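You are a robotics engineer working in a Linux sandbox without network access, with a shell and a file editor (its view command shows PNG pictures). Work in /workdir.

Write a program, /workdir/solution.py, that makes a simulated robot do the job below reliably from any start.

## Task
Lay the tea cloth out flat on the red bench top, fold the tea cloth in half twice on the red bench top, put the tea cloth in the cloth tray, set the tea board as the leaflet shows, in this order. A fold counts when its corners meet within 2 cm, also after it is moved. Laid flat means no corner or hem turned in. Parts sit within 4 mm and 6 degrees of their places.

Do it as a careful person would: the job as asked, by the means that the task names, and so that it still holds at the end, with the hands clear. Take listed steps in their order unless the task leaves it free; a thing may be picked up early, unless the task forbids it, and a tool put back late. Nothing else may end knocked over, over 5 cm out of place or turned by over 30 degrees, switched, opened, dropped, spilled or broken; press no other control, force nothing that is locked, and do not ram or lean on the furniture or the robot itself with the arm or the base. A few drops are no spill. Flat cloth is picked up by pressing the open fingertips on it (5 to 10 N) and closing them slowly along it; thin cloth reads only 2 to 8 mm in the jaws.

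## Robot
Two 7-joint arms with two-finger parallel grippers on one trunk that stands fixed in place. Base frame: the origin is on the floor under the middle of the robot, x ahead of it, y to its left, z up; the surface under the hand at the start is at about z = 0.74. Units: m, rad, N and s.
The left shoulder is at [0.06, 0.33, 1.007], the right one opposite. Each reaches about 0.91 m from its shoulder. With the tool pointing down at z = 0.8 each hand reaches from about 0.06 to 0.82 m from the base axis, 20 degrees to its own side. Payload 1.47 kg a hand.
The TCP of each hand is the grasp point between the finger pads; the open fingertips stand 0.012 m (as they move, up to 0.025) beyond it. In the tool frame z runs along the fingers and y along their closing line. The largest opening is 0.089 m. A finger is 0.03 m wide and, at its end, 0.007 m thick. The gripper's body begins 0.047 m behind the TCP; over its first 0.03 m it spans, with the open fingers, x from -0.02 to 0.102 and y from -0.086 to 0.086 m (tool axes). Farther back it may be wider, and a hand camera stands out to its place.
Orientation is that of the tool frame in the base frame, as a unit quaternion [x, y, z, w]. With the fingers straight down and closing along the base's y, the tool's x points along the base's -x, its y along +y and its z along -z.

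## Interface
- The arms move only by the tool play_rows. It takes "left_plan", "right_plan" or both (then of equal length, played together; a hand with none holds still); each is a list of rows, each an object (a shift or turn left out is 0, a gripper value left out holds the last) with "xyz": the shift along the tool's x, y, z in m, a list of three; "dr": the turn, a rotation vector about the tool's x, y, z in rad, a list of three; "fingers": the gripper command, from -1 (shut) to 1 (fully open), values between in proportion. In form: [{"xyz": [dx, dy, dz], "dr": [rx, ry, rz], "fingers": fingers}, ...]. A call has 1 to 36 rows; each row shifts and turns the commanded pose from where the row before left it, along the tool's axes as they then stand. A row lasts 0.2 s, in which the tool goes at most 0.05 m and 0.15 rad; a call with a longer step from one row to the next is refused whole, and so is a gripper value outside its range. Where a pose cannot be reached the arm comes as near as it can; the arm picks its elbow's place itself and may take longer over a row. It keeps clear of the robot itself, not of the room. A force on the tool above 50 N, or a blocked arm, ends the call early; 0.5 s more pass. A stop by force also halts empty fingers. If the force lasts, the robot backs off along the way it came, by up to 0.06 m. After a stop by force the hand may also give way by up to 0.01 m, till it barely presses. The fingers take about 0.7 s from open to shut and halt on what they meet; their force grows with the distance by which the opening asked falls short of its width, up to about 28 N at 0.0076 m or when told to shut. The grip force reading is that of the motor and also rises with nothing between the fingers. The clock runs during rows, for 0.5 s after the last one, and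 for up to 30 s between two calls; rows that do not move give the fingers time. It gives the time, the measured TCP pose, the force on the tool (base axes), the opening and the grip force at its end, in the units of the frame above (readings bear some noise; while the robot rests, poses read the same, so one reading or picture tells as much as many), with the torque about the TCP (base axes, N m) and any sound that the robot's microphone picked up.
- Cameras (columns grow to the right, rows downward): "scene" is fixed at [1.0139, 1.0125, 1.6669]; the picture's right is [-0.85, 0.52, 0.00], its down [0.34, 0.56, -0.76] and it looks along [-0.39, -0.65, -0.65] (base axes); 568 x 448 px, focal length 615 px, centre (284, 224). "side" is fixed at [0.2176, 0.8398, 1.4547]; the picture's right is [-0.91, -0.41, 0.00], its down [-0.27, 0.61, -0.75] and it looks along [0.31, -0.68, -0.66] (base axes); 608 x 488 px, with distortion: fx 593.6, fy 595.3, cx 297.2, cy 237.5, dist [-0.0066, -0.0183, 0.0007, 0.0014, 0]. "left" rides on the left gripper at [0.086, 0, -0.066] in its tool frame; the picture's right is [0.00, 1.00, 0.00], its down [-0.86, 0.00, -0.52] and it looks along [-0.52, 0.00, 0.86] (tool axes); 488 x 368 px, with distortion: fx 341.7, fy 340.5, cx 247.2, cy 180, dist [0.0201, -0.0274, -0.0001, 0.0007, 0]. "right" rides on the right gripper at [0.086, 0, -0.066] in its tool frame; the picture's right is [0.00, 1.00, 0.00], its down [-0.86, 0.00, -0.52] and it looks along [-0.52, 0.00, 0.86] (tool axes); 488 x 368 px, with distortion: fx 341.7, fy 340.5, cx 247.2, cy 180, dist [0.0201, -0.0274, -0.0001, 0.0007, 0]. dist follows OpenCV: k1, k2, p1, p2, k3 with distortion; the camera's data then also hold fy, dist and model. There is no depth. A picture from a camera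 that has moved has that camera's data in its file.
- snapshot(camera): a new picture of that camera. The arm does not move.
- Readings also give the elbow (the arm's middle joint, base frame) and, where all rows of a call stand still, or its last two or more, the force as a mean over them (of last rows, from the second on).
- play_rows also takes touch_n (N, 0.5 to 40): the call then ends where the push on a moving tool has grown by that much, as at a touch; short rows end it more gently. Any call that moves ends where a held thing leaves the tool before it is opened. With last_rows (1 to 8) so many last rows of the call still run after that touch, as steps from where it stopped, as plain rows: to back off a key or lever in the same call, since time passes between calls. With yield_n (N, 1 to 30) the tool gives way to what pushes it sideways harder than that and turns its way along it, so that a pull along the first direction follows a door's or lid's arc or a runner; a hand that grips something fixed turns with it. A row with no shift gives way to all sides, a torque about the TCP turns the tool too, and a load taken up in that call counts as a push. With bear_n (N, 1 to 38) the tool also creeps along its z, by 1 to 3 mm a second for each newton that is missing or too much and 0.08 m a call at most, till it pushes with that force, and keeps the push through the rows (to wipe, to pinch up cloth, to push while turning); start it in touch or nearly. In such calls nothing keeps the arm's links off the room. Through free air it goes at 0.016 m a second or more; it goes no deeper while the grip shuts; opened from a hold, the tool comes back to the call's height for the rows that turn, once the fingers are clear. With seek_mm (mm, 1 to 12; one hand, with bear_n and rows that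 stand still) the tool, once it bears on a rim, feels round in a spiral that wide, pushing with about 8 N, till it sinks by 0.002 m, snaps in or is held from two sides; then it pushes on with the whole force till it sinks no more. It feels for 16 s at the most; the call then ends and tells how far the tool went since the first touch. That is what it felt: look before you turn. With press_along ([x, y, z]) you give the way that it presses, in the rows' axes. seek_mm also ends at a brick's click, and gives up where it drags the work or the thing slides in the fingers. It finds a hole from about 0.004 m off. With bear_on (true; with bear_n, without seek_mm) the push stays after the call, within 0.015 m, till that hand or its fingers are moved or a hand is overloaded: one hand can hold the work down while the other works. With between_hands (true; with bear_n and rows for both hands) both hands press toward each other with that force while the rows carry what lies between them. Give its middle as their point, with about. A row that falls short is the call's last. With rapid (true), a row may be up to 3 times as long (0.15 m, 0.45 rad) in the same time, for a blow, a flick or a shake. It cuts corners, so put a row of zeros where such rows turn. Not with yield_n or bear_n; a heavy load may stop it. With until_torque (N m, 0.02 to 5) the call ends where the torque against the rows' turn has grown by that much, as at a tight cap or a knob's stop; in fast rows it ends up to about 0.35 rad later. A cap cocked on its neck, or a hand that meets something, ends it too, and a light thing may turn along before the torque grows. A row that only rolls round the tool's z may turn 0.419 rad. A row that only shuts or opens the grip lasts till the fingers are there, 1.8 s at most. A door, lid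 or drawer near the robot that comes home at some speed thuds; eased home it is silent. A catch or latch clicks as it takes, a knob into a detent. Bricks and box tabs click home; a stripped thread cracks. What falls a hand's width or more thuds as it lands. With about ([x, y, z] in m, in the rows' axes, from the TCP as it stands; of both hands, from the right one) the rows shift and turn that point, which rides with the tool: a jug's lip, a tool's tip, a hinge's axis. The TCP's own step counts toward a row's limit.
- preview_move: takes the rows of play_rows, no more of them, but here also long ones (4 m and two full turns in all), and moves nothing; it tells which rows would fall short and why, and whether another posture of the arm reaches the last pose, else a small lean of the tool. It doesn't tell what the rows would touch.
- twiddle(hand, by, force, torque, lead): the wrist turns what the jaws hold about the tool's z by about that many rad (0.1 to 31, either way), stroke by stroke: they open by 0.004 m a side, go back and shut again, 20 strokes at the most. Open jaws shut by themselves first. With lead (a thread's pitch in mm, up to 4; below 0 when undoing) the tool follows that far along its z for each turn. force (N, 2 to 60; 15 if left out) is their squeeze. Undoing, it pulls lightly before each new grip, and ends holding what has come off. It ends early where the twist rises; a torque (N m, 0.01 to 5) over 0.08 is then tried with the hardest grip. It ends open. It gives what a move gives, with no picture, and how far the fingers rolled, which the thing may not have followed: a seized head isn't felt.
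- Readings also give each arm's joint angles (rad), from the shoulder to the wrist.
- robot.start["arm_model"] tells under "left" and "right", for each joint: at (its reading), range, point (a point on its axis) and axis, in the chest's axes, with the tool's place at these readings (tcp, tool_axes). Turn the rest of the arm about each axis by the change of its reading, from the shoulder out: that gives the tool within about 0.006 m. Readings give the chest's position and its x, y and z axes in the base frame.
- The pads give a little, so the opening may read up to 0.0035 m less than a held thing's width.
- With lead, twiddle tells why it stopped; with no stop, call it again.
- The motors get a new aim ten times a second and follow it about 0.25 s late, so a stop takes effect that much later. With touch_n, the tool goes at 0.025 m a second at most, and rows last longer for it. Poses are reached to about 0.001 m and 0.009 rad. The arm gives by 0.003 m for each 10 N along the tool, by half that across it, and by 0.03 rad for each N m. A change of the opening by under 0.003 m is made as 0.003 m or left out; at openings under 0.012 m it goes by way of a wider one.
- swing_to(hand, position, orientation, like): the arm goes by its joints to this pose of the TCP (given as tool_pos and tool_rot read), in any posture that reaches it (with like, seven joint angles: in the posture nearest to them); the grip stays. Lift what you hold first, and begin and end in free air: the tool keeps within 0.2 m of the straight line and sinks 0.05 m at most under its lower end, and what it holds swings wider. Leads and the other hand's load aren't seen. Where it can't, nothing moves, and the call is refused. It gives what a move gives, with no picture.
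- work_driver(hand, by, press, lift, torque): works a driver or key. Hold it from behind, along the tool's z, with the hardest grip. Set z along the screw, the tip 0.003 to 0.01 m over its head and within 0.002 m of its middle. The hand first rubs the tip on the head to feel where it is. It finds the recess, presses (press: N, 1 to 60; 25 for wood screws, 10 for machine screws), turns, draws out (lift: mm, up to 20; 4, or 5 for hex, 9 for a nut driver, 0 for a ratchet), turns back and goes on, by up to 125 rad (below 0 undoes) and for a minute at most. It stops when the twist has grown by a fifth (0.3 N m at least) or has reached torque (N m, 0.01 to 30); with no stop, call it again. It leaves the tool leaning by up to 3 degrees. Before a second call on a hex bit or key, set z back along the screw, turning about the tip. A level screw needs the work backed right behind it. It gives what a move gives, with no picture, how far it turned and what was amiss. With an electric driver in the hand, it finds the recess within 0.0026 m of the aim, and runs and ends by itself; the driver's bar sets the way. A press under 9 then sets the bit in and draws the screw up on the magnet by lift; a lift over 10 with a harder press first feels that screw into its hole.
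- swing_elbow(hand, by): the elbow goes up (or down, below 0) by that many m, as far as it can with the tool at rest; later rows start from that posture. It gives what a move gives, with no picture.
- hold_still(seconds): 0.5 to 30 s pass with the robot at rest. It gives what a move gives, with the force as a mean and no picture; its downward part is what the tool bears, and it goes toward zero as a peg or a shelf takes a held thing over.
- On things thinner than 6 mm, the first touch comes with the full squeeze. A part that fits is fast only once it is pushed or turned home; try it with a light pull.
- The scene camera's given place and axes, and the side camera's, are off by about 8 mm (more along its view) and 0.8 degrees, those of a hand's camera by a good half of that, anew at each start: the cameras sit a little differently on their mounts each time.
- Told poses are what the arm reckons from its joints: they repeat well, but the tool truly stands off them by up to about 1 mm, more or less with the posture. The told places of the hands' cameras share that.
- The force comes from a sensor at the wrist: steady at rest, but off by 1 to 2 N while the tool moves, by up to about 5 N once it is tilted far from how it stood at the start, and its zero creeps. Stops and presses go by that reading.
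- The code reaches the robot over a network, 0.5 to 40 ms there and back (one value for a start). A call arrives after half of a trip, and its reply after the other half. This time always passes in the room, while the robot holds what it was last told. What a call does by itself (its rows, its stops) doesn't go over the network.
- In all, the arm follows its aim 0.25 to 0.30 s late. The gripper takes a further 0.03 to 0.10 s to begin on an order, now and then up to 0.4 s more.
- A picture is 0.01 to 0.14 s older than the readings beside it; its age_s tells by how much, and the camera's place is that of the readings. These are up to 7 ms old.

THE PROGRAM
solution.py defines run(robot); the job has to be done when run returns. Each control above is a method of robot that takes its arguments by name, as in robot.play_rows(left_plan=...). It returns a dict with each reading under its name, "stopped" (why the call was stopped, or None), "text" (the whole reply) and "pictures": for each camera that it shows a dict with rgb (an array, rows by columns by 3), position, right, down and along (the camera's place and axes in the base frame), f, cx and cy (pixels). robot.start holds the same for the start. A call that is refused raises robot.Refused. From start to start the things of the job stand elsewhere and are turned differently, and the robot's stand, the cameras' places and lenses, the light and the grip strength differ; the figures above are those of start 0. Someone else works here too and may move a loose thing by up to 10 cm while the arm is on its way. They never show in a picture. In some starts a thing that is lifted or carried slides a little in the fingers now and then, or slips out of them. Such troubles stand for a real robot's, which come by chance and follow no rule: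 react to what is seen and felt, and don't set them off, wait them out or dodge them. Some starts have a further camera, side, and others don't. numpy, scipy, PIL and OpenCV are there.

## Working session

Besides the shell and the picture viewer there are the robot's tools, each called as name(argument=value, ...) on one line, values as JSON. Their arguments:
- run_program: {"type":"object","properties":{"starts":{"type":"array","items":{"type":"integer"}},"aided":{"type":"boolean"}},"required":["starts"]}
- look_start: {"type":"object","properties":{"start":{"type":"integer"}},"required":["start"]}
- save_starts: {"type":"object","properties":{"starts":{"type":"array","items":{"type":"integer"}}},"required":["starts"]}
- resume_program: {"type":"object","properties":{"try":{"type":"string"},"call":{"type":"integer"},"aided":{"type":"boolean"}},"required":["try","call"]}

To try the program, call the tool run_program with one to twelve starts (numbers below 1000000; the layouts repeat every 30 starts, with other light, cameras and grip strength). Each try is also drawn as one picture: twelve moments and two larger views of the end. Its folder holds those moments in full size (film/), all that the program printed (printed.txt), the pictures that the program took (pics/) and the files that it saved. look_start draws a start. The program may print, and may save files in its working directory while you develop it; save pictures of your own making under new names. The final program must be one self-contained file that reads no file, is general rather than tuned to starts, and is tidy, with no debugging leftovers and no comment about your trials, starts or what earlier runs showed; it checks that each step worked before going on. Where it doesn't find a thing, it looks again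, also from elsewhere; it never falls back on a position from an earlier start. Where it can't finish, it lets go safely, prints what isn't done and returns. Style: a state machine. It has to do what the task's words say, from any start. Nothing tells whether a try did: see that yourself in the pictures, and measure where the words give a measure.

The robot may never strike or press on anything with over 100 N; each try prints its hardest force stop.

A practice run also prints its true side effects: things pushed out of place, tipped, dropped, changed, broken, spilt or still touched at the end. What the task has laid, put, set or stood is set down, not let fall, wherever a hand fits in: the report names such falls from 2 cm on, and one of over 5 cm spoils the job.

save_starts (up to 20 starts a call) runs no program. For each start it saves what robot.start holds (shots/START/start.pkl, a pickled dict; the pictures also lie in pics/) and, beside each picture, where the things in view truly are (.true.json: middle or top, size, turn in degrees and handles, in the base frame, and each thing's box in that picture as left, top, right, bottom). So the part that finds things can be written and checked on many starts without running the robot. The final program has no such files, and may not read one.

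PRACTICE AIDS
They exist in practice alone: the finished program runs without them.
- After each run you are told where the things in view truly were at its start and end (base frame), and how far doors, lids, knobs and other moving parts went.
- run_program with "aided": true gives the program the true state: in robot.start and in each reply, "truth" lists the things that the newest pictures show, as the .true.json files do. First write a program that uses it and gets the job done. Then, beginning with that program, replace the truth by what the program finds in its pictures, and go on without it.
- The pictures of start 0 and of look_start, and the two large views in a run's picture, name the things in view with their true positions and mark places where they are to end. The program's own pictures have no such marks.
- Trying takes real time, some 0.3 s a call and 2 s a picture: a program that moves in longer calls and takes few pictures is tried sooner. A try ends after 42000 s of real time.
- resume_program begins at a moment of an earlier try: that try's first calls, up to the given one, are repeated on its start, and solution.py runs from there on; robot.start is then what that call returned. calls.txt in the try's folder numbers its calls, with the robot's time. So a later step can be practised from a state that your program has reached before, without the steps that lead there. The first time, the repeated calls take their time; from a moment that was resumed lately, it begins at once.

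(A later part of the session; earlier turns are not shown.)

View /workdir/view/a.png

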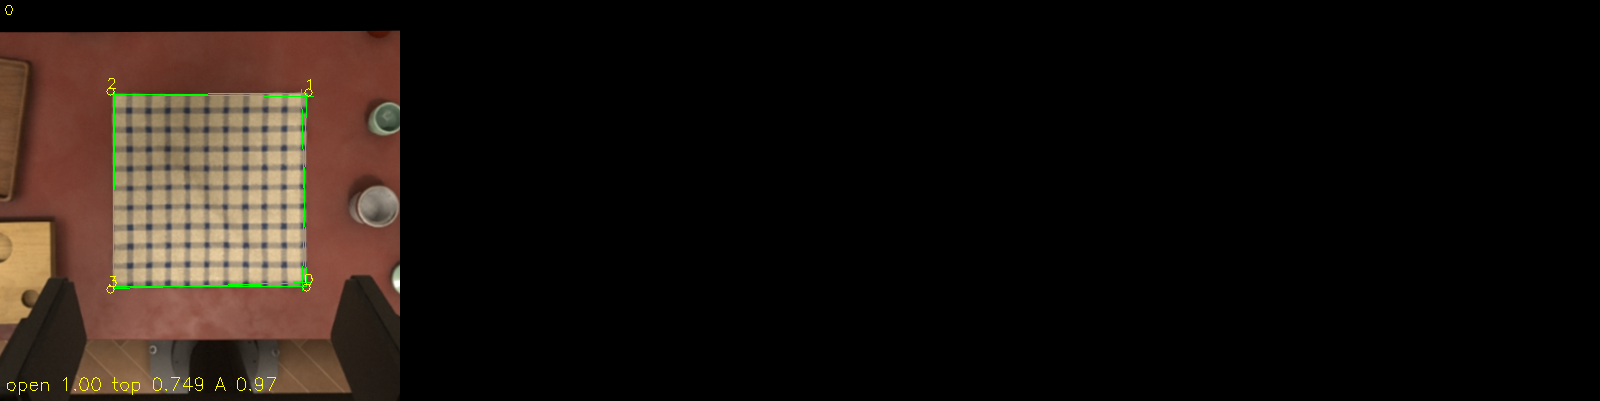

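```bash
cd /workdir; wc -l dev/*.py; cat dev/m_geo.py dev/m_arm.py
```

```text
   130 dev/base0.py
    20 dev/e1.py
    17 dev/e10.py
    51 dev/e11.py
    29 dev/e12.py
    24 dev/e2.py
    21 dev/e3.py
    35 dev/e4.py
    32 dev/e5.py
    37 dev/e6.py
    46 dev/e7.py
    41 dev/e8.py
    45 dev/e9.py
     9 dev/head.py
    29 dev/lay.py
    97 dev/m_arm.py
   487 dev/m_cloth.py
   113 dev/m_geo.py
    94 dev/m_view.py
    47 dev/mock.py
    18 dev/mont.py
    11 dev/names.py
    22 dev/t1.py
    15 dev/t2.py
    18 dev/tipshow.py
    38 dev/vis0.py
   265 dev/x_cloth.py
    45 dev/x_dbg.py
    78 dev/x_truth.py
  1914 total
PI = np.pi
HANDS = ("left", "right")
OTHER = {"left": "right", "right": "left"}
SIDE = {"left": 1.0, "right": -1.0}
SHOULDER = {"left": np.array([0.06, 0.33, 1.007]), "right": np.array([0.06, -0.33, 1.007])}
BENCH_Z = 0.74
OPEN = 0.089
CAMERA_AT = np.array([0.086, 0.0, -0.066])
CAMERA_AXES = np.array([[0, 1, 0], [-0.855, 0, -0.518], [-0.518, 0, 0.855]]).T
CAMERA_TILT = 0.545
HAND_BALLS = np.array([  # x, y, z in the tool frame and radius
    [0, 0, 0.005, 0.022], [0, 0.03, -0.055, 0.04], [0, -0.03, -0.055, 0.04], [0, 0, -0.11, 0.058],
    [-0.03, 0, -0.11, 0.035], [0.088, 0, -0.072, 0.03], [0, 0, -0.18, 0.05], [0, 0, -0.25, 0.06]])


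class Trouble(Exception):
    """A step did not come out as it should."""


def wrap(angle):
    return (angle + PI) % (2 * PI) - PI


def norm(v):
    return np.linalg.norm(v, axis=-1)


def unit(v):
    return np.asarray(v, float) / max(norm(v), 1e-12)


def heading(angle):
    return np.array([np.cos(angle), np.sin(angle)])


def angle_of(v):
    return float(np.arctan2(v[1], v[0]))


def across(v):
    return np.array([-v[1], v[0]])


def above(xy, height):
    return np.array([xy[0], xy[1], BENCH_Z + height])


def tip_length(width):
    """How far the fingertips stand beyond the TCP at an opening."""
    return np.sqrt(0.055 ** 2 - (width / 2 - 0.009) ** 2) - 0.030


def finger_command(width):
    return float(np.clip(2 * width / OPEN - 1, -1, 1))


# A pose is [x, y, z, yaw, lean x, lean y]. The hand's camera looks along the yaw, the
# jaws close across it, and the lean is the way in which the fingers tip from straight down.

def rotation(pose):
    lean = Rot.from_rotvec([pose[5], -pose[4], 0]).as_matrix()
    return lean @ Rot.from_euler("z", pose[3]).as_matrix() @ np.diag([-1.0, 1.0, -1.0])


def easy_yaw(hand, point):
    """The yaw at which the last joint stands in the middle of its range."""
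    return angle_of(point[:2] - SHOULDER[hand][:2]) + PI


def twist(hand, point, yaw):
    return wrap(yaw - easy_yaw(hand, point))


def wrist_distance(hand, pose):
    z = rotation(pose)[:, 2]
    flange = pose[:3] - 0.2467 * z - SHOULDER[hand]
    return norm(flange - 0.076 * unit(flange - z * (flange @ z)))


def pose_at(hand, point, yaw, lean=(0, 0), beyond=0.0):
    """The pose with the spot `beyond` the TCP at a point, leaning outward if the reach needs it."""
    point = np.asarray(point, float)
    outward = unit(point[:2] - SHOULDER[hand][:2])
    for extra in np.arange(0, 0.9, 0.01):
        pose = np.r_[point, yaw, np.add(lean, extra * outward)]
        pose[:3] -= beyond * rotation(pose)[:, 2]
        if wrist_distance(hand, pose) < 0.636:
            break
    return pose


def view_pose(target, distance, yaw, tilt=CAMERA_TILT, hand=None):
    """The pose that aims a hand's camera at a target. The full tilt looks straight down;
    with the hand named, it looks as much more from the shoulder's side as the reach needs."""
    for extra in np.arange(0, 0.9, 0.02):
        pose = np.r_[0, 0, 0, yaw, -tilt * heading(yaw) + (extra * unit(target[:2] - SHOULDER[hand][:2]) if hand else 0)]
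        pose[:3] = target - rotation(pose) @ (CAMERA_AT + distance * CAMERA_AXES[:, 2])
        if not hand or wrist_distance(hand, pose) < 0.63:
            break
    return pose


def hand_balls(hand, pose):
    R = rotation(pose)
    centres = pose[:3] + HAND_BALLS[:, :3] @ R.T
    inward = unit(SHOULDER[hand] - centres[-1])
    centres = np.vstack([centres, centres[-1] + 0.076 * unit(inward - R[:, 2] * (inward @ R[:, 2]))])
    return centres, np.r_[HAND_BALLS[:, 3], 0.06]


def hand_gap(left, right):
    (a, ra), (b, rb) = hand_balls("left", left), hand_balls("right", right)
    return (norm(a[:, None] - b[None]) - ra[:, None] - rb[None]).min()
class Arms:
    """Moves both arms through lists of poses and keeps the last readings."""

    def __init__(self, robot):
        self.robot = robot
        self.last = robot.start
        self.mounts = {hand: np.zeros(6) for hand in HANDS}

    def pose(self, hand):
        R = Rot.from_quat(self.last[hand + "_tool_rot"]).as_matrix()
        lean = unit(R[:2, 2]) * np.arctan2(norm(R[:2, 2]), -R[2, 2])
        level = Rot.from_rotvec([lean[1], -lean[0], 0]).as_matrix().T @ R
        return np.r_[self.last[hand + "_tool_pos"], angle_of(-level[:, 0]), lean]

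    def width(self, hand):
        return self.last[hand + "_width"]

    def tip(self, hand):
        pose = self.pose(hand)
        return pose[:3] + tip_length(self.width(hand)) * rotation(pose)[:, 2]

    def force(self, hand):
        return np.array(self.last.get(hand + "_mean force", self.last[hand + "_ft_force"]))

    def play(self, plans, **options):
        self.last = self.robot.play_rows(**{hand + "_plan": rows for hand, rows in plans.items()}, **options)
        return self.last["stopped"]

    def rows(self, ways, step, turn):
        tracks = {}
        for hand, way in ways.items():
            track = np.vstack([self.pose(hand), way])
            track[:, 3] = [easy_yaw(hand, p) + twist(hand, p, p[3]) for p in track]
            tracks[hand] = track
        legs = np.diff(np.array(list(tracks.values())), axis=1)
        counts = np.ceil(np.maximum(norm(legs[..., :3]) / step, norm(legs[..., 3:]) / turn).max(0) + 1e-6).astype(int)
        plans = {}
        for hand, track in tracks.items():
            poses = np.vstack([track[:1]] + [np.linspace(track[i], track[i + 1], n + 1)[1:] for i, n in enumerate(counts)])
            turns = [rotation(p) for p in poses]
            plans[hand] = [{"xyz": (turns[i].T @ (poses[i + 1, :3] - poses[i, :3])).tolist(),
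                            "dr": Rot.from_matrix(turns[i].T @ turns[i + 1]).as_rotvec().tolist()}
                           for i in range(len(poses) - 1)]
        return plans

    def move(self, ways, step=0.045, turn=0.13, width=None, **options):
        """Takes each hand through its poses. Returns why it stopped if options allow a stop."""
        ways = {hand: np.atleast_2d(way) for hand, way in ways.items()}
        plans = self.rows(ways, step, turn)
        if width is not None:
            for rows in plans.values():
                rows[0]["fingers"] = finger_command(width)
        for first in range(0, len(next(iter(plans.values()))), 36):
            stopped = self.play({hand: rows[first:first + 36] for hand, rows in plans.items()}, **options)
            if stopped and options:
                return stopped
            if stopped:
                raise Trouble("a move was stopped: " + str(stopped))
        for hand, way in ways.items():
            if norm(self.pose(hand)[:3] - way[-1, :3]) > 0.015:
                log("SHORT", hand, way[-1], self.pose(hand), self.last[hand + "_joint angles"])
                raise Trouble("the %s hand fell short" % hand)
        return None

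    def shift(self, hands, by, **options):
        return self.move({hand: self.pose(hand) + np.r_[by, 0, 0, 0] for hand in hands}, **options)

    def grip(self, hands, width):
        self.play({hand: [{"fingers": finger_command(width)}] for hand in hands})

    def wait(self, seconds):
        self.last = self.robot.hold_still(seconds=seconds)

    def swing(self, hand, pose):
        """Goes to a pose by the joints, into the posture with the elbow up and the wrist untwisted."""
        bearing = easy_yaw(hand, pose) - PI
        like = [-SIDE[hand] * bearing, -0.3, 0, 2.0, 0, 1.4, 0]
        self.last = self.robot.swing_to(hand=hand, position=pose[:3].tolist(), like=like,
                                        orientation=Rot.from_matrix(rotation(pose)).as_quat().tolist())

    def view(self, hand):
        self.shot = self.robot.snapshot(camera=hand)
        view = View(self.shot["pictures"][hand], self.width(hand), self.mounts[hand])
        view.hide(*self.balls(OTHER[hand]))
        return view

    def balls(self, hand):
        """Balls that cover an arm as it stands."""
        centres, radii = hand_balls(hand, self.pose(hand))
        elbow = np.array(self.last[hand + "_elbow"])
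        links = np.vstack([np.linspace(centres[-1], elbow, 7)[1:], np.linspace(elbow, SHOULDER[hand], 5)[1:]])
        return np.vstack([centres, links]), np.r_[radii, np.full(len(links), 0.065)]

    def clearance(self, hand, pose):
        """The gap that a hand would have to the other arm."""
        (a, ra), (b, rb) = hand_balls(hand, pose), self.balls(OTHER[hand])
        return (norm(a[:, None] - b[None]) - ra[:, None] - rb[None]).min()
```

```bash
cd /workdir; cat dev/m_view.py dev/m_cloth.py | head -520
```

```text
class View:
    """One picture of a hand's camera, with its geometry."""

    def __init__(self, picture, width, mount=np.zeros(6)):
        self.rgb = picture["rgb"]
        self.told = np.array(picture["position"], float), np.array([picture["right"], picture["down"], picture["along"]], float).T
        self.seat(mount)
        self.K = np.array([[picture["f"], 0, picture["cx"]], [0, picture.get("fy", picture["f"]), picture["cy"]], [0, 0, 1.0]])
        self.dist = np.array(picture.get("dist", np.zeros(5)), float)
        self.clear = np.full(self.rgb.shape[:2], 255, np.uint8)
        end = tip_length(width) + 0.003
        for side in (-1, 1):
            box = [[x, side * (width / 2 + y), z] for x in (-0.018, 0.018)
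                   for y, z in ((-0.003, end), (0.011, end), (-0.003, -0.05), (0.034, -0.05))]
            outline = self.pixels((np.array(box) - CAMERA_AT) @ CAMERA_AXES)
            cv2.fillConvexPoly(self.clear, cv2.convexHull(outline.astype(np.int32)), 0)

    def seat(self, mount):
        """Corrects the told place of the camera by a shift and a turn in its own axes."""
        eye, axes = self.told
        self.eye, self.axes = eye + axes @ mount[:3], axes @ Rot.from_rotvec(mount[3:]).as_matrix()
        return self

    def hide(self, centres, radii):
        """Marks what lies behind these balls as not shown."""
        seen = (centres - self.eye) @ self.axes
        for spot, pixel, radius in zip(seen, self.pixels(seen), radii):
            if spot[2] > 0.03 and norm(spot[:2]) < 1.1 * spot[2] + radius:
                size = self.K[0, 0] * radius * norm(spot) / spot[2] ** 2
                cv2.circle(self.clear, tuple(int(v) for v in pixel), int(size), 0, -1)

    def pixels(self, seen):
        depth = np.maximum(seen[..., 2], 1e-3)
        x, y = seen[..., 0] / depth, seen[..., 1] / depth
        r = np.minimum(x * x + y * y, 1.2)
        k1, k2, p1, p2, k3 = self.dist
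        gain = 1 + r * (k1 + r * (k2 + r * k3))
        u = x * gain + 2 * p1 * x * y + p2 * (r + 2 * x * x)
        v = y * gain + p1 * (r + 2 * y * y) + 2 * p2 * x * y
        return np.stack([self.K[0, 0] * u + self.K[0, 2], self.K[1, 1] * v + self.K[1, 2]], -1)

    def project(self, points):
        return self.pixels((np.asarray(points, float) - self.eye) @ self.axes)

    def ground(self, pixels, z):
        """Where the rays through the pixels meet the level z."""
        pixels = np.asarray(pixels, float)
        flat = cv2.undistortPoints(pixels.reshape(-1, 1, 2), self.K, self.dist).reshape(-1, 2)
        rays = np.c_[flat, np.ones(len(flat))] @ self.axes.T
        return (self.eye + rays * ((z - self.eye[2]) / rays[:, 2])[:, None]).reshape(pixels.shape[:-1] + (3,))

    def plan(self, grid, z, image=None):
        """The picture drawn onto a level grid, and which cells it shows."""
        pixels = self.project(np.dstack([grid.points(), np.full(grid.shape, z)])).astype(np.float32)
        return (cv2.remap(self.rgb if image is None else image, pixels, None, cv2.INTER_LINEAR),
                cv2.remap(self.clear, pixels, None, cv2.INTER_NEAREST) > 0)


class Grid:
    """Square cells over a part of the bench; rows run along x and columns along y."""

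    def __init__(self, low, high, cell):
        self.low, self.cell = np.asarray(low, float), cell
        self.shape = tuple(np.ceil((np.asarray(high) - self.low) / cell).astype(int))

    def points(self):
        return self.low + self.cell * np.moveaxis(np.indices(self.shape), 0, -1)

    def sample(self, image, points, outside=0.0):
        index = (np.asarray(points, float)[..., :2] - self.low) / self.cell
        values = ndimage.map_coordinates(image, index.reshape(-1, 2).T, output=np.float32, order=1, cval=outside)
        return values.reshape(index.shape[:-1])


def tints(rgb, blur=0.8):
    """Green over red, blue over green, and brightness, all as logarithms."""
    level = np.log(cv2.GaussianBlur(rgb.astype(np.float32), (0, 0), blur) + 6)
    return level[..., 1] - level[..., 0], level[..., 2] - level[..., 1], level.mean(-1)


def fit_mount(views, marks, z):
    """Finds the camera's seat on its mount that makes all views agree about marks on a level.
    marks holds a pixel for each view and mark, or NaN. Returns the seat and the typical misfit."""
    seen = np.isfinite(marks[..., 0])
    marks, seen = marks[:, seen.sum(0) > 1], seen[:, seen.sum(0) > 1]

    def misfit(mount):
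        places = np.array([view.seat(mount).ground(np.nan_to_num(pixels), z)[:, :2] for view, pixels in zip(views, marks)])
        means = (places * seen[..., None]).sum(0) / seen.sum(0)[:, None]
        return (places - means)[seen].ravel()

    spread = np.r_[0.004, 0.004, 0.008, 0.008, 0.008, 0.008]
    fit = optimize.least_squares(lambda x: np.r_[misfit(x * spread) / 0.0005, x], np.zeros(6), loss="soft_l1")
    return fit.x * spread, np.median(abs(misfit(fit.x * spread)))
CLOTH_SIDE = 0.295
SHUT_TIP = tip_length(0.003)
CLOTH_Z = BENCH_Z + 0.0015
PLEAT = 0.055
HEM_INSET = 0.014


def tips_at(hand, xy, height, yaw, lean=(0, 0)):
    """The pose with the shut fingertips at a height over a place of the bench."""
    return pose_at(hand, above(xy, height), yaw, lean, beyond=SHUT_TIP)


def outline_of(mask, grid):
    """The edge of a region, anticlockwise, as points 2 mm apart."""
    found = cv2.findContours(mask.astype(np.uint8), cv2.RETR_EXTERNAL, cv2.CHAIN_APPROX_NONE)[0]
    edge = max(found, key=len)[:, 0, ::-1].astype(float)
    edge = grid.low + grid.cell * ndimage.gaussian_filter1d(edge, 1.5, axis=0, mode="wrap")
    edge = np.vstack([edge, edge[:1]])
    run = np.r_[0, np.cumsum(norm(np.diff(edge, axis=0)))]
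    even = np.arange(0, run[-1], 0.002)
    edge = np.c_[np.interp(even, run, edge[:, 0]), np.interp(even, run, edge[:, 1])]
    return edge if cv2.contourArea(edge.astype(np.float32), True) > 0 else edge[::-1]


def fit_line(points):
    way = np.linalg.svd(points - points.mean(0), full_matrices=False)[2][0]
    return points.mean(0), way * np.sign(way @ (points[-1] - points[0]) + 1e-12)


def crossing(first, second):
    (p, e), (q, f) = first, second
    return p + e * np.linalg.solve(np.c_[e, -f], q - p)[0]


Hem = namedtuple("Hem", "way length")
Corner = namedtuple("Corner", "at hems skew")


def corners_of(edge):
    """The corners of an outline, with the straight edges that leave them."""
    ahead, behind = np.roll(edge, -9, 0) - edge, np.roll(edge, 9, 0) - edge
    bend = np.arctan2(ahead[:, 0] * behind[:, 1] - ahead[:, 1] * behind[:, 0], (ahead * behind).sum(1)) % (2 * PI)
    corners = []
    for i in np.flatnonzero((bend == ndimage.minimum_filter1d(bend, 15, mode="wrap")) & (bend < 2.3)):
        lines, hems = [], []
        for way in (1, -1):
            points = edge[(i + way * np.arange(160)) % len(edge)]
            count = 10
            while count < 159:
                sag = (points[3:count + 1] - points[3]) @ across(unit(points[count + 1] - points[3]))
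                if abs(sag).max() > 0.003 + 0.00005 * count:
                    break
                count += 1
            lines.append(fit_line(points[3:min(count, 36)]))
            hems.append(Hem(lines[-1][1], count * 0.002))
        angle = np.arccos(np.clip(hems[0].way @ hems[1].way, -1, 1))
        if 0.5 < angle < 2.3:
            tip = crossing(*lines)
            corners.append(Corner(tip if norm(tip - edge[i]) < 0.008 else edge[i], hems, abs(angle - PI / 2)))
    return corners


def quad_of(edge):
    """The four corners that the straight sides of a roughly rectangular outline make."""
    box = cv2.boxPoints(cv2.minAreaRect((edge * 1000).astype(np.float32))) / 1000
    lines = []
    for p, q in zip(box, np.roll(box, -1, 0)):
        along, off = (edge - p) @ unit(q - p) / norm(q - p), abs((edge - p) @ across(unit(q - p)))
        points = edge[(along > 0.1) & (along < 0.9) & (off < 0.03)]
        lines.append(fit_line(points if len(points) >= 10 else np.array([p, q])))
    return np.array([crossing(lines[i - 1], lines[i]) for i in range(4)])


def bench_tints(view):
    """The picture's tints as they differ from those of the bench."""
    green, blue, light = tints(view.rgb)
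    seen = view.clear > 0
    bench = seen & (green < np.percentile(green[seen], 10) + 0.15)
    return np.dstack([layer - np.median(layer[bench]) for layer in (green, blue, light)])


def largest(mask):
    labels, count = ndimage.label(mask)
    return labels == 1 + np.argmax(np.bincount(labels.ravel())[1:]) if count else mask


class Sight:
    """The cloth as it lies on the bench."""

    def __init__(self, view, grid, allowed):
        image, shown = view.plan(grid, BENCH_Z + 0.002, bench_tints(view))
        mask = shown & allowed & (image[..., 0] > 0.3) & (image[..., 1] > -0.17) & (image[..., 2] > -0.9)
        mask = ndimage.binary_opening(ndimage.binary_closing(mask, iterations=2))
        self.mask = largest(ndimage.binary_fill_holes(mask))
        self.area = self.mask.sum() * grid.cell ** 2
        if self.area < 0.004:
            raise Trouble("the cloth is not in view")
        self.edge = outline_of(self.mask, grid)
        self.centre = grid.points()[self.mask].mean(0)
        room = ndimage.distance_transform_edt(shown) * grid.cell
        self.corners = [c for c in corners_of(self.edge) if grid.sample(room, c.at) > 0.008]
        self.quad = quad_of(self.edge)
        self.sides = norm(self.quad - np.roll(self.quad, 1, 0))
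        self.tips, self.cuts = zip(*[self.corner_near(i) for i in range(4)])
        self.tips, self.cuts = np.array(self.tips), np.array(self.cuts)

    def corner_near(self, i):
        """Where the hems at a corner of the quad meet, and how far short of that the cloth ends."""
        corner = self.quad[i]
        out = unit(unit(corner - self.quad[i - 1]) + unit(corner - self.quad[i - 3]))
        at = np.argmax(self.edge @ out)
        lines = [fit_line(self.edge[(at + way * np.arange(14, 34)) % len(self.edge)]) for way in (1, -1)]
        if abs(lines[0][1] @ lines[1][1]) > 0.6:
            return self.edge[at], 0.05
        tip = crossing(*lines)
        return tip, (tip - self.edge[at]) @ out


def dots_of(view, centre):
    """The dark crossings of the cloth's pattern, as places on the bench."""
    grid = Grid(centre - 0.2, centre + 0.2, 0.001)
    image, shown = view.plan(grid, CLOTH_Z, bench_tints(view))
    inside = ndimage.binary_erosion(shown & (image[..., 0] > 0.25), iterations=8)
    dark = cv2.GaussianBlur(image[..., 2], (0, 0), 7) - cv2.GaussianBlur(image[..., 2], (0, 0), 3)
    peaks = np.argwhere(inside & (dark == ndimage.maximum_filter(dark, 19)) & (dark > 0.1))
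    slope, curve = np.gradient(dark), [np.gradient(part, axis=k) for k, part in enumerate(np.gradient(dark))]
    steps = np.array([slope[k][tuple(peaks.T)] / np.minimum(curve[k][tuple(peaks.T)], -1e-6) for k in (0, 1)]).T
    return grid.low + grid.cell * (peaks - steps.clip(-1, 1))


def side_bearing(hand):
    """The way in which a hand faces the cloth that hangs from the other."""
    return -SIDE[hand] * (PI / 2 - 0.2)


def lookup(image, pixels):
    index = np.moveaxis(np.rint(pixels).astype(int), -1, 0)
    return image[index[1].clip(0, image.shape[0] - 1), index[0].clip(0, image.shape[1] - 1)]


def hanging_mask(view):
    """The cloth that hangs into a picture taken from the side."""
    image = bench_tints(view)
    mask = (image[..., 0] > 0.25) & (image[..., 1] > -0.15) & (view.clear > 0)
    return ndimage.binary_opening(ndimage.binary_closing(mask, iterations=2))


def hung_at(pose, offsets):
    """Where points of a hanging cloth are, given from the fingertips and turning with the hand."""
    return pose[:3] + SHUT_TIP * rotation(pose)[:, 2] + offsets @ Rot.from_euler("z", pose[3]).as_matrix().T


def tip_from_views(views, clear):
    """The low point of a hanging cloth at which most pictures show a tip before the clear bench."""
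    cells = np.mgrid[-0.14:0.14:0.004, -0.14:0.14:0.004, 0.012:0.13:0.004].reshape(3, -1).T
    offsets = cells - [0, 0, hung_at(views[-1][1], np.zeros(3))[2] - BENCH_Z]
    votes = np.zeros(len(cells))
    for view, pose in views:
        mask = hanging_mask(view)
        under = cv2.dilate(np.roll(mask, 1, 0).astype(np.uint8), np.ones((10, 21), np.uint8), anchor=(10, 9))
        tips = np.argwhere(mask & (under == 0))[:, ::-1]
        tips = tips[clear(view.ground(tips, BENCH_Z))] if len(tips) else tips
        pixels = view.project(hung_at(pose, offsets))
        if len(tips):
            votes += np.exp(-spatial.KDTree(tips).query(pixels, distance_upper_bound=30)[0] ** 2 / 200)
        votes -= np.minimum(lookup(ndimage.distance_transform_edt(~mask & (view.clear > 0)), pixels) / 20, 1) ** 2
    best = np.argmax(np.where(votes > 1.3, votes - 20 * cells[:, 2], -np.inf))
    dbg(log, "votes", votes[best], cells[best])
    return offsets[best] if votes[best] > 1.3 else None


def lay_track(length, drag):
    """How far a hand still has to go, and its height, as it lays down what hangs from it."""
    arc = [(1.0, 1.0, 1.0), (0.66, 0.79, 0.5), (0.24, 0.39, 0.3), (0.06, 0.16, 0.2)]
    return ([(length + drag + 0.025, length + 0.025)]
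            + [(length * far + drag * share, length * high) for far, high, share in arc] + [(0, 0.01)])


class Cloth:
    """Takes the cloth up, spreads it and folds it."""

    def __init__(self, arms, bench):
        self.arms, self.bench = arms, bench
        self.zone = bench.zone
        self.grid = Grid(self.zone - 0.3, self.zone + 0.3, 0.0015)
        self.inward = {}

    def look(self, hand, offset=(-0.03, 0), distance=0.5):
        self.arms.move({hand: view_pose(above(self.zone + offset, 0), distance, PI, hand=hand)}, width=OPEN)
        view = self.arms.view(hand)
        sight = Sight(view, self.grid, self.bench.open_cells(self.grid))
        dbg(show_sight, self, view, sight)
        return sight

    def calibrate(self, hand, sight):
        """Uses the flat cloth's pattern to find how the hand's camera sits on its mount."""
        arms, centre = self.arms, sight.quad.mean(0)
        easy = easy_yaw(hand, centre)
        allowed = self.bench.open_cells(self.grid)
        views, marks, known, mount = [], [], None, arms.mounts[hand]
        for turn, distance, tilt in ((0, 0.48, 0.545), (1.5, 0.48, 0.545), (-1.5, 0.48, 0.545), (-1.5, 0.22, 0.2), (0, 0.22, 0.2), (1.5, 0.22, 0.2)):
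            arms.move({hand: view_pose(above(centre, 0), distance, easy + turn, tilt, hand)}, width=OPEN)
            arms.wait(0.5)
            view = arms.view(hand).seat(mount)
            dots = dots_of(view, centre)
            origin = Sight(view, self.grid, allowed).quad.mean(0) if distance > 0.4 else views[0].ground(middle, CLOTH_Z)[:2]
            if known is None:
                known, middle = dots - origin, view.project(np.r_[origin, CLOTH_Z])
            if min(len(dots), len(known)) < 12:
                raise Trouble("the cloth's pattern is not in view")
            gaps, nearest = spatial.KDTree(dots - origin).query(known)
            views.append(view)
            marks.append(np.where(gaps[:, None] < 0.009, view.project(np.c_[dots[nearest], np.full(len(known), CLOTH_Z)]), np.nan))
            if len(views) >= 3:
                mount, misfit = fit_mount(views, np.array(marks), CLOTH_Z)
                dbg(log, "mount", hand, len(dots), (gaps < 0.009).sum(), mount * 1000, misfit * 1000)
        if misfit > 0.001:
            raise Trouble("the views of the cloth do not agree")
        arms.mounts[hand] = mount
        arms.move({hand: rest(hand)})

    def retire(self, hands):
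        self.arms.move({hand: [self.arms.pose(hand) + [0, 0, 0.08, 0, 0, 0], rest(hand)] for hand in hands})

    def holds(self, hand):
        return self.arms.width(hand) > 0.0006

    def pinch(self, grips, width, lead=1.0, lift=0.025):
        """Gathers a pleat. Each hand's grip is the place of its outer finger, the way to its inner
        finger and its yaw; with a lead of 1 the inner finger stays put, with 0 both move alike."""
        arms = self.arms
        ways = {}
        for hand, (place, inward, yaw) in grips.items():
            middle = place + inward * (width / 2 + 0.0035)
            ways[hand] = [pose_at(hand, above(middle, z), yaw, beyond=tip_length(width)) for z in (0.12, 0.035)]
        arms.move(ways, width=width)
        for hand in grips:
            arms.shift([hand], [0, 0, BENCH_Z - 0.008 - arms.tip(hand)[2]], step=0.005, touch_n=3)
        self.inward.update({hand: rotation(arms.pose(hand)).T @ np.r_[grips[hand][1], 0] for hand in grips})
        self.slide_jaws(grips, np.r_[np.arange(width, 0.0125, -0.006), 0], lead, 9)
        arms.shift(grips, [0, 0, lift], step=0.0125)
        dbg(st, arms, "held", grips)
        return all(self.holds(hand) for hand in grips)

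    def slide_jaws(self, hands, widths, lead, force):
        plans = {hand: [{}, {}] + [{"fingers": finger_command(new), "xyz": (self.inward[hand] * lead * (old - new) / 2).tolist()}
                                   for old, new in zip(widths, widths[1:])] + [{}] for hand in hands}
        self.arms.play(plans, bear_n=force)

    def unpinch(self, hands, lead=1.0):
        """Presses the pleats on the bench and draws them out again."""
        arms = self.arms
        arms.move({hand: arms.pose(hand) + [0, 0, BENCH_Z + 0.002 - arms.tip(hand)[2], 0, 0, 0] for hand in hands}, step=0.01)
        self.slide_jaws(hands, np.r_[0.003, np.arange(0.012, PLEAT + 0.008, 0.006)], lead, 6)
        arms.shift(hands, [0, 0, 0.04], step=0.02)

    def take_ridge(self, hand, place):
        """Takes the top of the heap."""
        arms = self.arms
        arms.move({hand: [tips_at(hand, place, z, PI) for z in (0.13, 0.075)]}, width=0.04)
        arms.move({hand: tips_at(hand, place, 0.02, PI)}, step=0.005, touch_n=2)
        arms.grip([hand], 0)
        return self.holds(hand)

    def hang(self, holder, height, turn=0.0):
        """The pose in which a hand lets the cloth hang over the work place."""
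        return tips_at(holder, self.zone, height, easy_yaw(holder, self.zone) + SIDE[holder] * turn)

    def hanging_tip(self, holder, height):
        """Turns the hanging cloth before the other hand's camera. Returns its lowest tip."""
        arms, viewer = self.arms, OTHER[holder]
        post = view_pose(above(self.zone, 0.1), 0.36, side_bearing(viewer), -0.55)
        plane = np.mgrid[-0.12:0.12:0.004, 0.004:0.1:0.004]
        plane = above(self.zone, 0) + plane[0, ..., None] * np.r_[across(heading(post[3])), 0] + plane[1, ..., None] * [0, 0, 1]
        for _ in range(4):
            arms.move({holder: self.hang(holder, height, 2.0), viewer: post})
            arms.wait(0.8)
            view = arms.view(viewer)
            cloth = lookup(hanging_mask(view), view.project(plane))
            lowest = plane[cloth][:, 2].min() - BENCH_Z if cloth.sum() > 20 else 0.145
            height = float(np.clip(height + 0.055 - lowest, 0.16, 0.47))
            if lowest < 0.1:
                break
        views = []
        for turn in np.linspace(2.0, -1.0, 6):
            arms.move({holder: self.hang(holder, height, turn)})
            arms.wait(0.6)
            views.append((arms.view(viewer), arms.pose(holder)))
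        tip = tip_from_views(views, lambda points: abs(points[:, :2] - self.zone).max(1) < 0.22)
        tip = dbg(check_tip, self, views, tip)
        return tip

    def take_tip(self, holder, tip):
        """The free hand takes a hanging tip from the side, and the holder lets go."""
        arms, taker = self.arms, OTHER[holder]
        length = -tip[2]
        way = heading(side_bearing(taker))
        ahead = np.r_[way, 0]
        pose = min((self.hang(holder, length + 0.13, turn) for turn in np.linspace(-1.0, 2.2, 17)),
                   key=lambda pose: hung_at(pose, tip) @ ahead + 0.005 * heading(pose[3])[1] * SIDE[holder])
        aim = hung_at(pose, tip) + [0, 0, 0.012]

        def sideways(point):
            return pose_at(taker, point, angle_of(way), way * (PI / 2 - 0.3), beyond=0.008)

        arms.move({holder: pose, taker: sideways(aim - 0.15 * ahead + [0, 0, 0.04])})
        arms.move({taker: sideways(aim - 0.06 * ahead)}, width=0.075)
        arms.move({taker: sideways(aim)}, step=0.02)
        arms.grip([taker], 0)
        dbg(st, arms, "air")
        if not self.holds(taker):
            arms.shift([taker], -0.15 * ahead + [0, 0, 0.04], width=OPEN)
            return holder
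        span = max(0.75 * length, 0.1)
        arms.move({hand: tips_at(hand, self.zone + [0, SIDE[hand] * span / 2], 0.4, -SIDE[hand] * PI / 2, [0, -SIDE[hand] * 0.45])
                   for hand in HANDS}, step=0.03)
        arms.grip([holder], OPEN)
        arms.shift([holder], [0, SIDE[holder] * 0.15, 0.03])
        return taker

    def lay_kite(self, holder, length):
        """Lays down what hangs from one hand, so that its lowest corner trails flat."""
        side = SIDE[holder]
        end = np.array([max(self.zone[0] - 0.2, self.bench.near + 0.01), self.zone[1] + side * 0.15])
        depth = min(self.bench.far - 0.04, self.zone[0] + 0.2) - end[0]
        trail = heading(-side * max(np.arccos(min(depth / (length + 0.07), 1)), 0.5))
        poses = [tips_at(holder, end + trail * far, high, -side * PI / 2) for far, high in lay_track(length, 0.045)]
        self.arms.move({holder: poses[0], OTHER[holder]: rest(OTHER[holder])})
        self.arms.move({holder: poses[1:]}, step=0.03)
        return trail

    def grip_yaw(self, hand, place, way, turn):
        """The yaw for jaws that close along a way and are to be turned afterwards."""
        def cost(yaw):
            strain = max(abs(twist(hand, place, yaw)), abs(twist(hand, place, yaw) + turn), 2.2)
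            return strain + max(heading(yaw + turn)[1] * SIDE[hand], 0) + 0.05 * np.cos(yaw + turn)
        return min((angle_of(way) + PI / 2, angle_of(way) - PI / 2), key=cost)

    def pinch_hem(self, hand, corner, hem, width, skip=0.0):
        """Pinches along a hem while the other hand holds the cloth."""
        way, other = corner.hems[hem].way, corner.hems[1 - hem].way
        place = corner.at + way * (0.008 + skip) + HEM_INSET * unit(other - way * (other @ way))
        turn = wrap(PI / 2 - angle_of(SIDE[hand] * (place + way * width - self.arms.tip(OTHER[hand])[:2])))
        yaw = self.grip_yaw(hand, place, way, turn)
        dbg(log, "  gap", self.arms.clearance(hand, tips_at(hand, place + way * width / 2, 0, yaw)), twist(hand, place, yaw), turn)
        return self.pinch({hand: (place, way, yaw)}, width)

    def stretch(self, most):
        arms = self.arms
        apart = arms.tip("left") - arms.tip("right")
        arms.move({hand: arms.pose(hand) + np.r_[SIDE[hand] * unit(apart) * (most - norm(apart)) / 2, 0, 0, 0] for hand in HANDS},
                  step=0.005, touch_n=1.5)
        dbg(log, "stretch", norm(apart), norm(arms.tip("left") - arms.tip("right")))
        return norm(arms.tip("left") - arms.tip("right"))

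    def lay_pair(self, trail, length, most, fixed=None, aside=0.0):
        """Lifts what both hands hold, squares it to the robot and lays it down, trailing to +x or -x."""
        arms = self.arms
        apart = (arms.tip("left") - arms.tip("right"))[:2]
        middle = (arms.tip("left") + arms.tip("right"))[:2] / 2
        turn = wrap(PI / 2 - angle_of(apart))
        yaws = {hand: arms.pose(hand)[3] for hand in HANDS}
        turns = {hand: 0 if hand == fixed else turn for hand in HANDS}

        def both(centre, high, span, done, lean):
            line = heading(angle_of(apart) + done * turn)
            return {hand: tips_at(hand, centre + SIDE[hand] * line * span / 2, high, yaws[hand] + done * turns[hand],
                                  -SIDE[hand] * lean * line) for hand in HANDS}

        def follow(stages, step):
            arms.move({hand: [stage[hand] for stage in stages] for hand in HANDS}, step=step)

        end = np.array([self.zone[0] - trail * (CLOTH_SIDE / 2 - HEM_INSET), self.zone[1] + aside])
        room = self.bench.far - 0.03 - end[0] if trail > 0 else end[0] - 0.2
        track = lay_track(length, np.clip(room - length - 0.025, 0.01, 0.05))
        start, top = end + [trail * track[0][0], 0], track[0][1] + 0.02
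        span = min(norm(apart) - 0.005, 0.29)
        lifted = middle + 0.6 * (self.zone - middle)
        follow([both(middle, 0.08, span, 0, 0.1), both(lifted, top, span, 0, 0.2)]
               + [both(lifted + done * (start - lifted), top, span, done, 0.2) for done in (0.25, 0.5, 0.75, 1)], 0.035)
        span = self.stretch(most) - 0.004
        follow([both(end + [trail * far, 0], high, span, 1, 0.2 * min(high / 0.1, 1)) for far, high in track[:-1]]
               + [both(end, 0.028, span, 1, 0), both(end, 0.006, span - 0.03, 1, 0)], 0.03)

    def pinch_pair(self, first, second, body):
        """Pinches both ends of a hem. Returns the way in which the cloth will trail."""
        options = []
        for left, right in ((first, second), (second, first)):
            line = unit(left - right)
            turn = wrap(PI / 2 - angle_of(line))
            inset = HEM_INSET * across(line) * np.sign(across(line) @ body)
            grips = {}
            for hand, corner in (("left", left), ("right", right)):
                place = corner + inset - SIDE[hand] * 0.008 * line
                grips[hand] = (place, -SIDE[hand] * line, self.grip_yaw(hand, place, line, turn))
            strain = sum(max(reach(hand, grips[hand][0]) - 0.66, 0) for hand in HANDS)
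            options.append((abs(turn) + 10 * strain, grips, -np.sign(across(line) @ body)))
        _, grips, trail = min(options, key=lambda option: option[0])
        dbg(log, "pair", grips, trail)
        return trail if self.pinch(grips, PLEAT) else 0

    def pull_apart(self, first, second, by):
        """Presses on two places of the cloth and draws them apart."""
        arms = self.arms
        places = dict(zip(HANDS, (first, second) if first[1] > second[1] else (second, first)))
        line = unit(places["left"] - places["right"])
        yaws = {hand: self.grip_yaw(hand, places[hand], across(line), 0) for hand in HANDS}
        arms.move({hand: [tips_at(hand, places[hand], z, yaws[hand]) for z in (0.1, 0.025)] for hand in HANDS}, width=0.016)
        for hand in HANDS:
            arms.shift([hand], [0, 0, -0.033], step=0.005, touch_n=2)
        count = int(by / 0.008) + 1
        arms.play({hand: [{}] + [{"xyz": (rotation(arms.pose(hand)).T @ np.r_[SIDE[hand] * line * by / 2 / count, 0]).tolist()}] * count
                   for hand in HANDS}, bear_n=4)
        dbg(st, arms, "pulled")
        arms.move({hand: [arms.pose(hand) + [0, 0, z, 0, 0, 0] for z in (0.02, 0.1)] for hand in HANDS}, step=0.03)

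    def smooth(self, sight):
        for i in (0, 1):
            first, second = sight.tips[i], sight.tips[i + 2]
            line = unit(second - first)
            self.pull_apart(first + 0.035 * line, second - 0.035 * line, np.clip(0.43 - norm(second - first), 0.012, 0.09))
            self.retire(HANDS)

    def set_fold_down(self, ends, trail, length, lean=0.95, drag=0.03, floor=0.0):
        """Lays down the halves that hang from a fold and slips the fingers off it."""
        arms = self.arms
```

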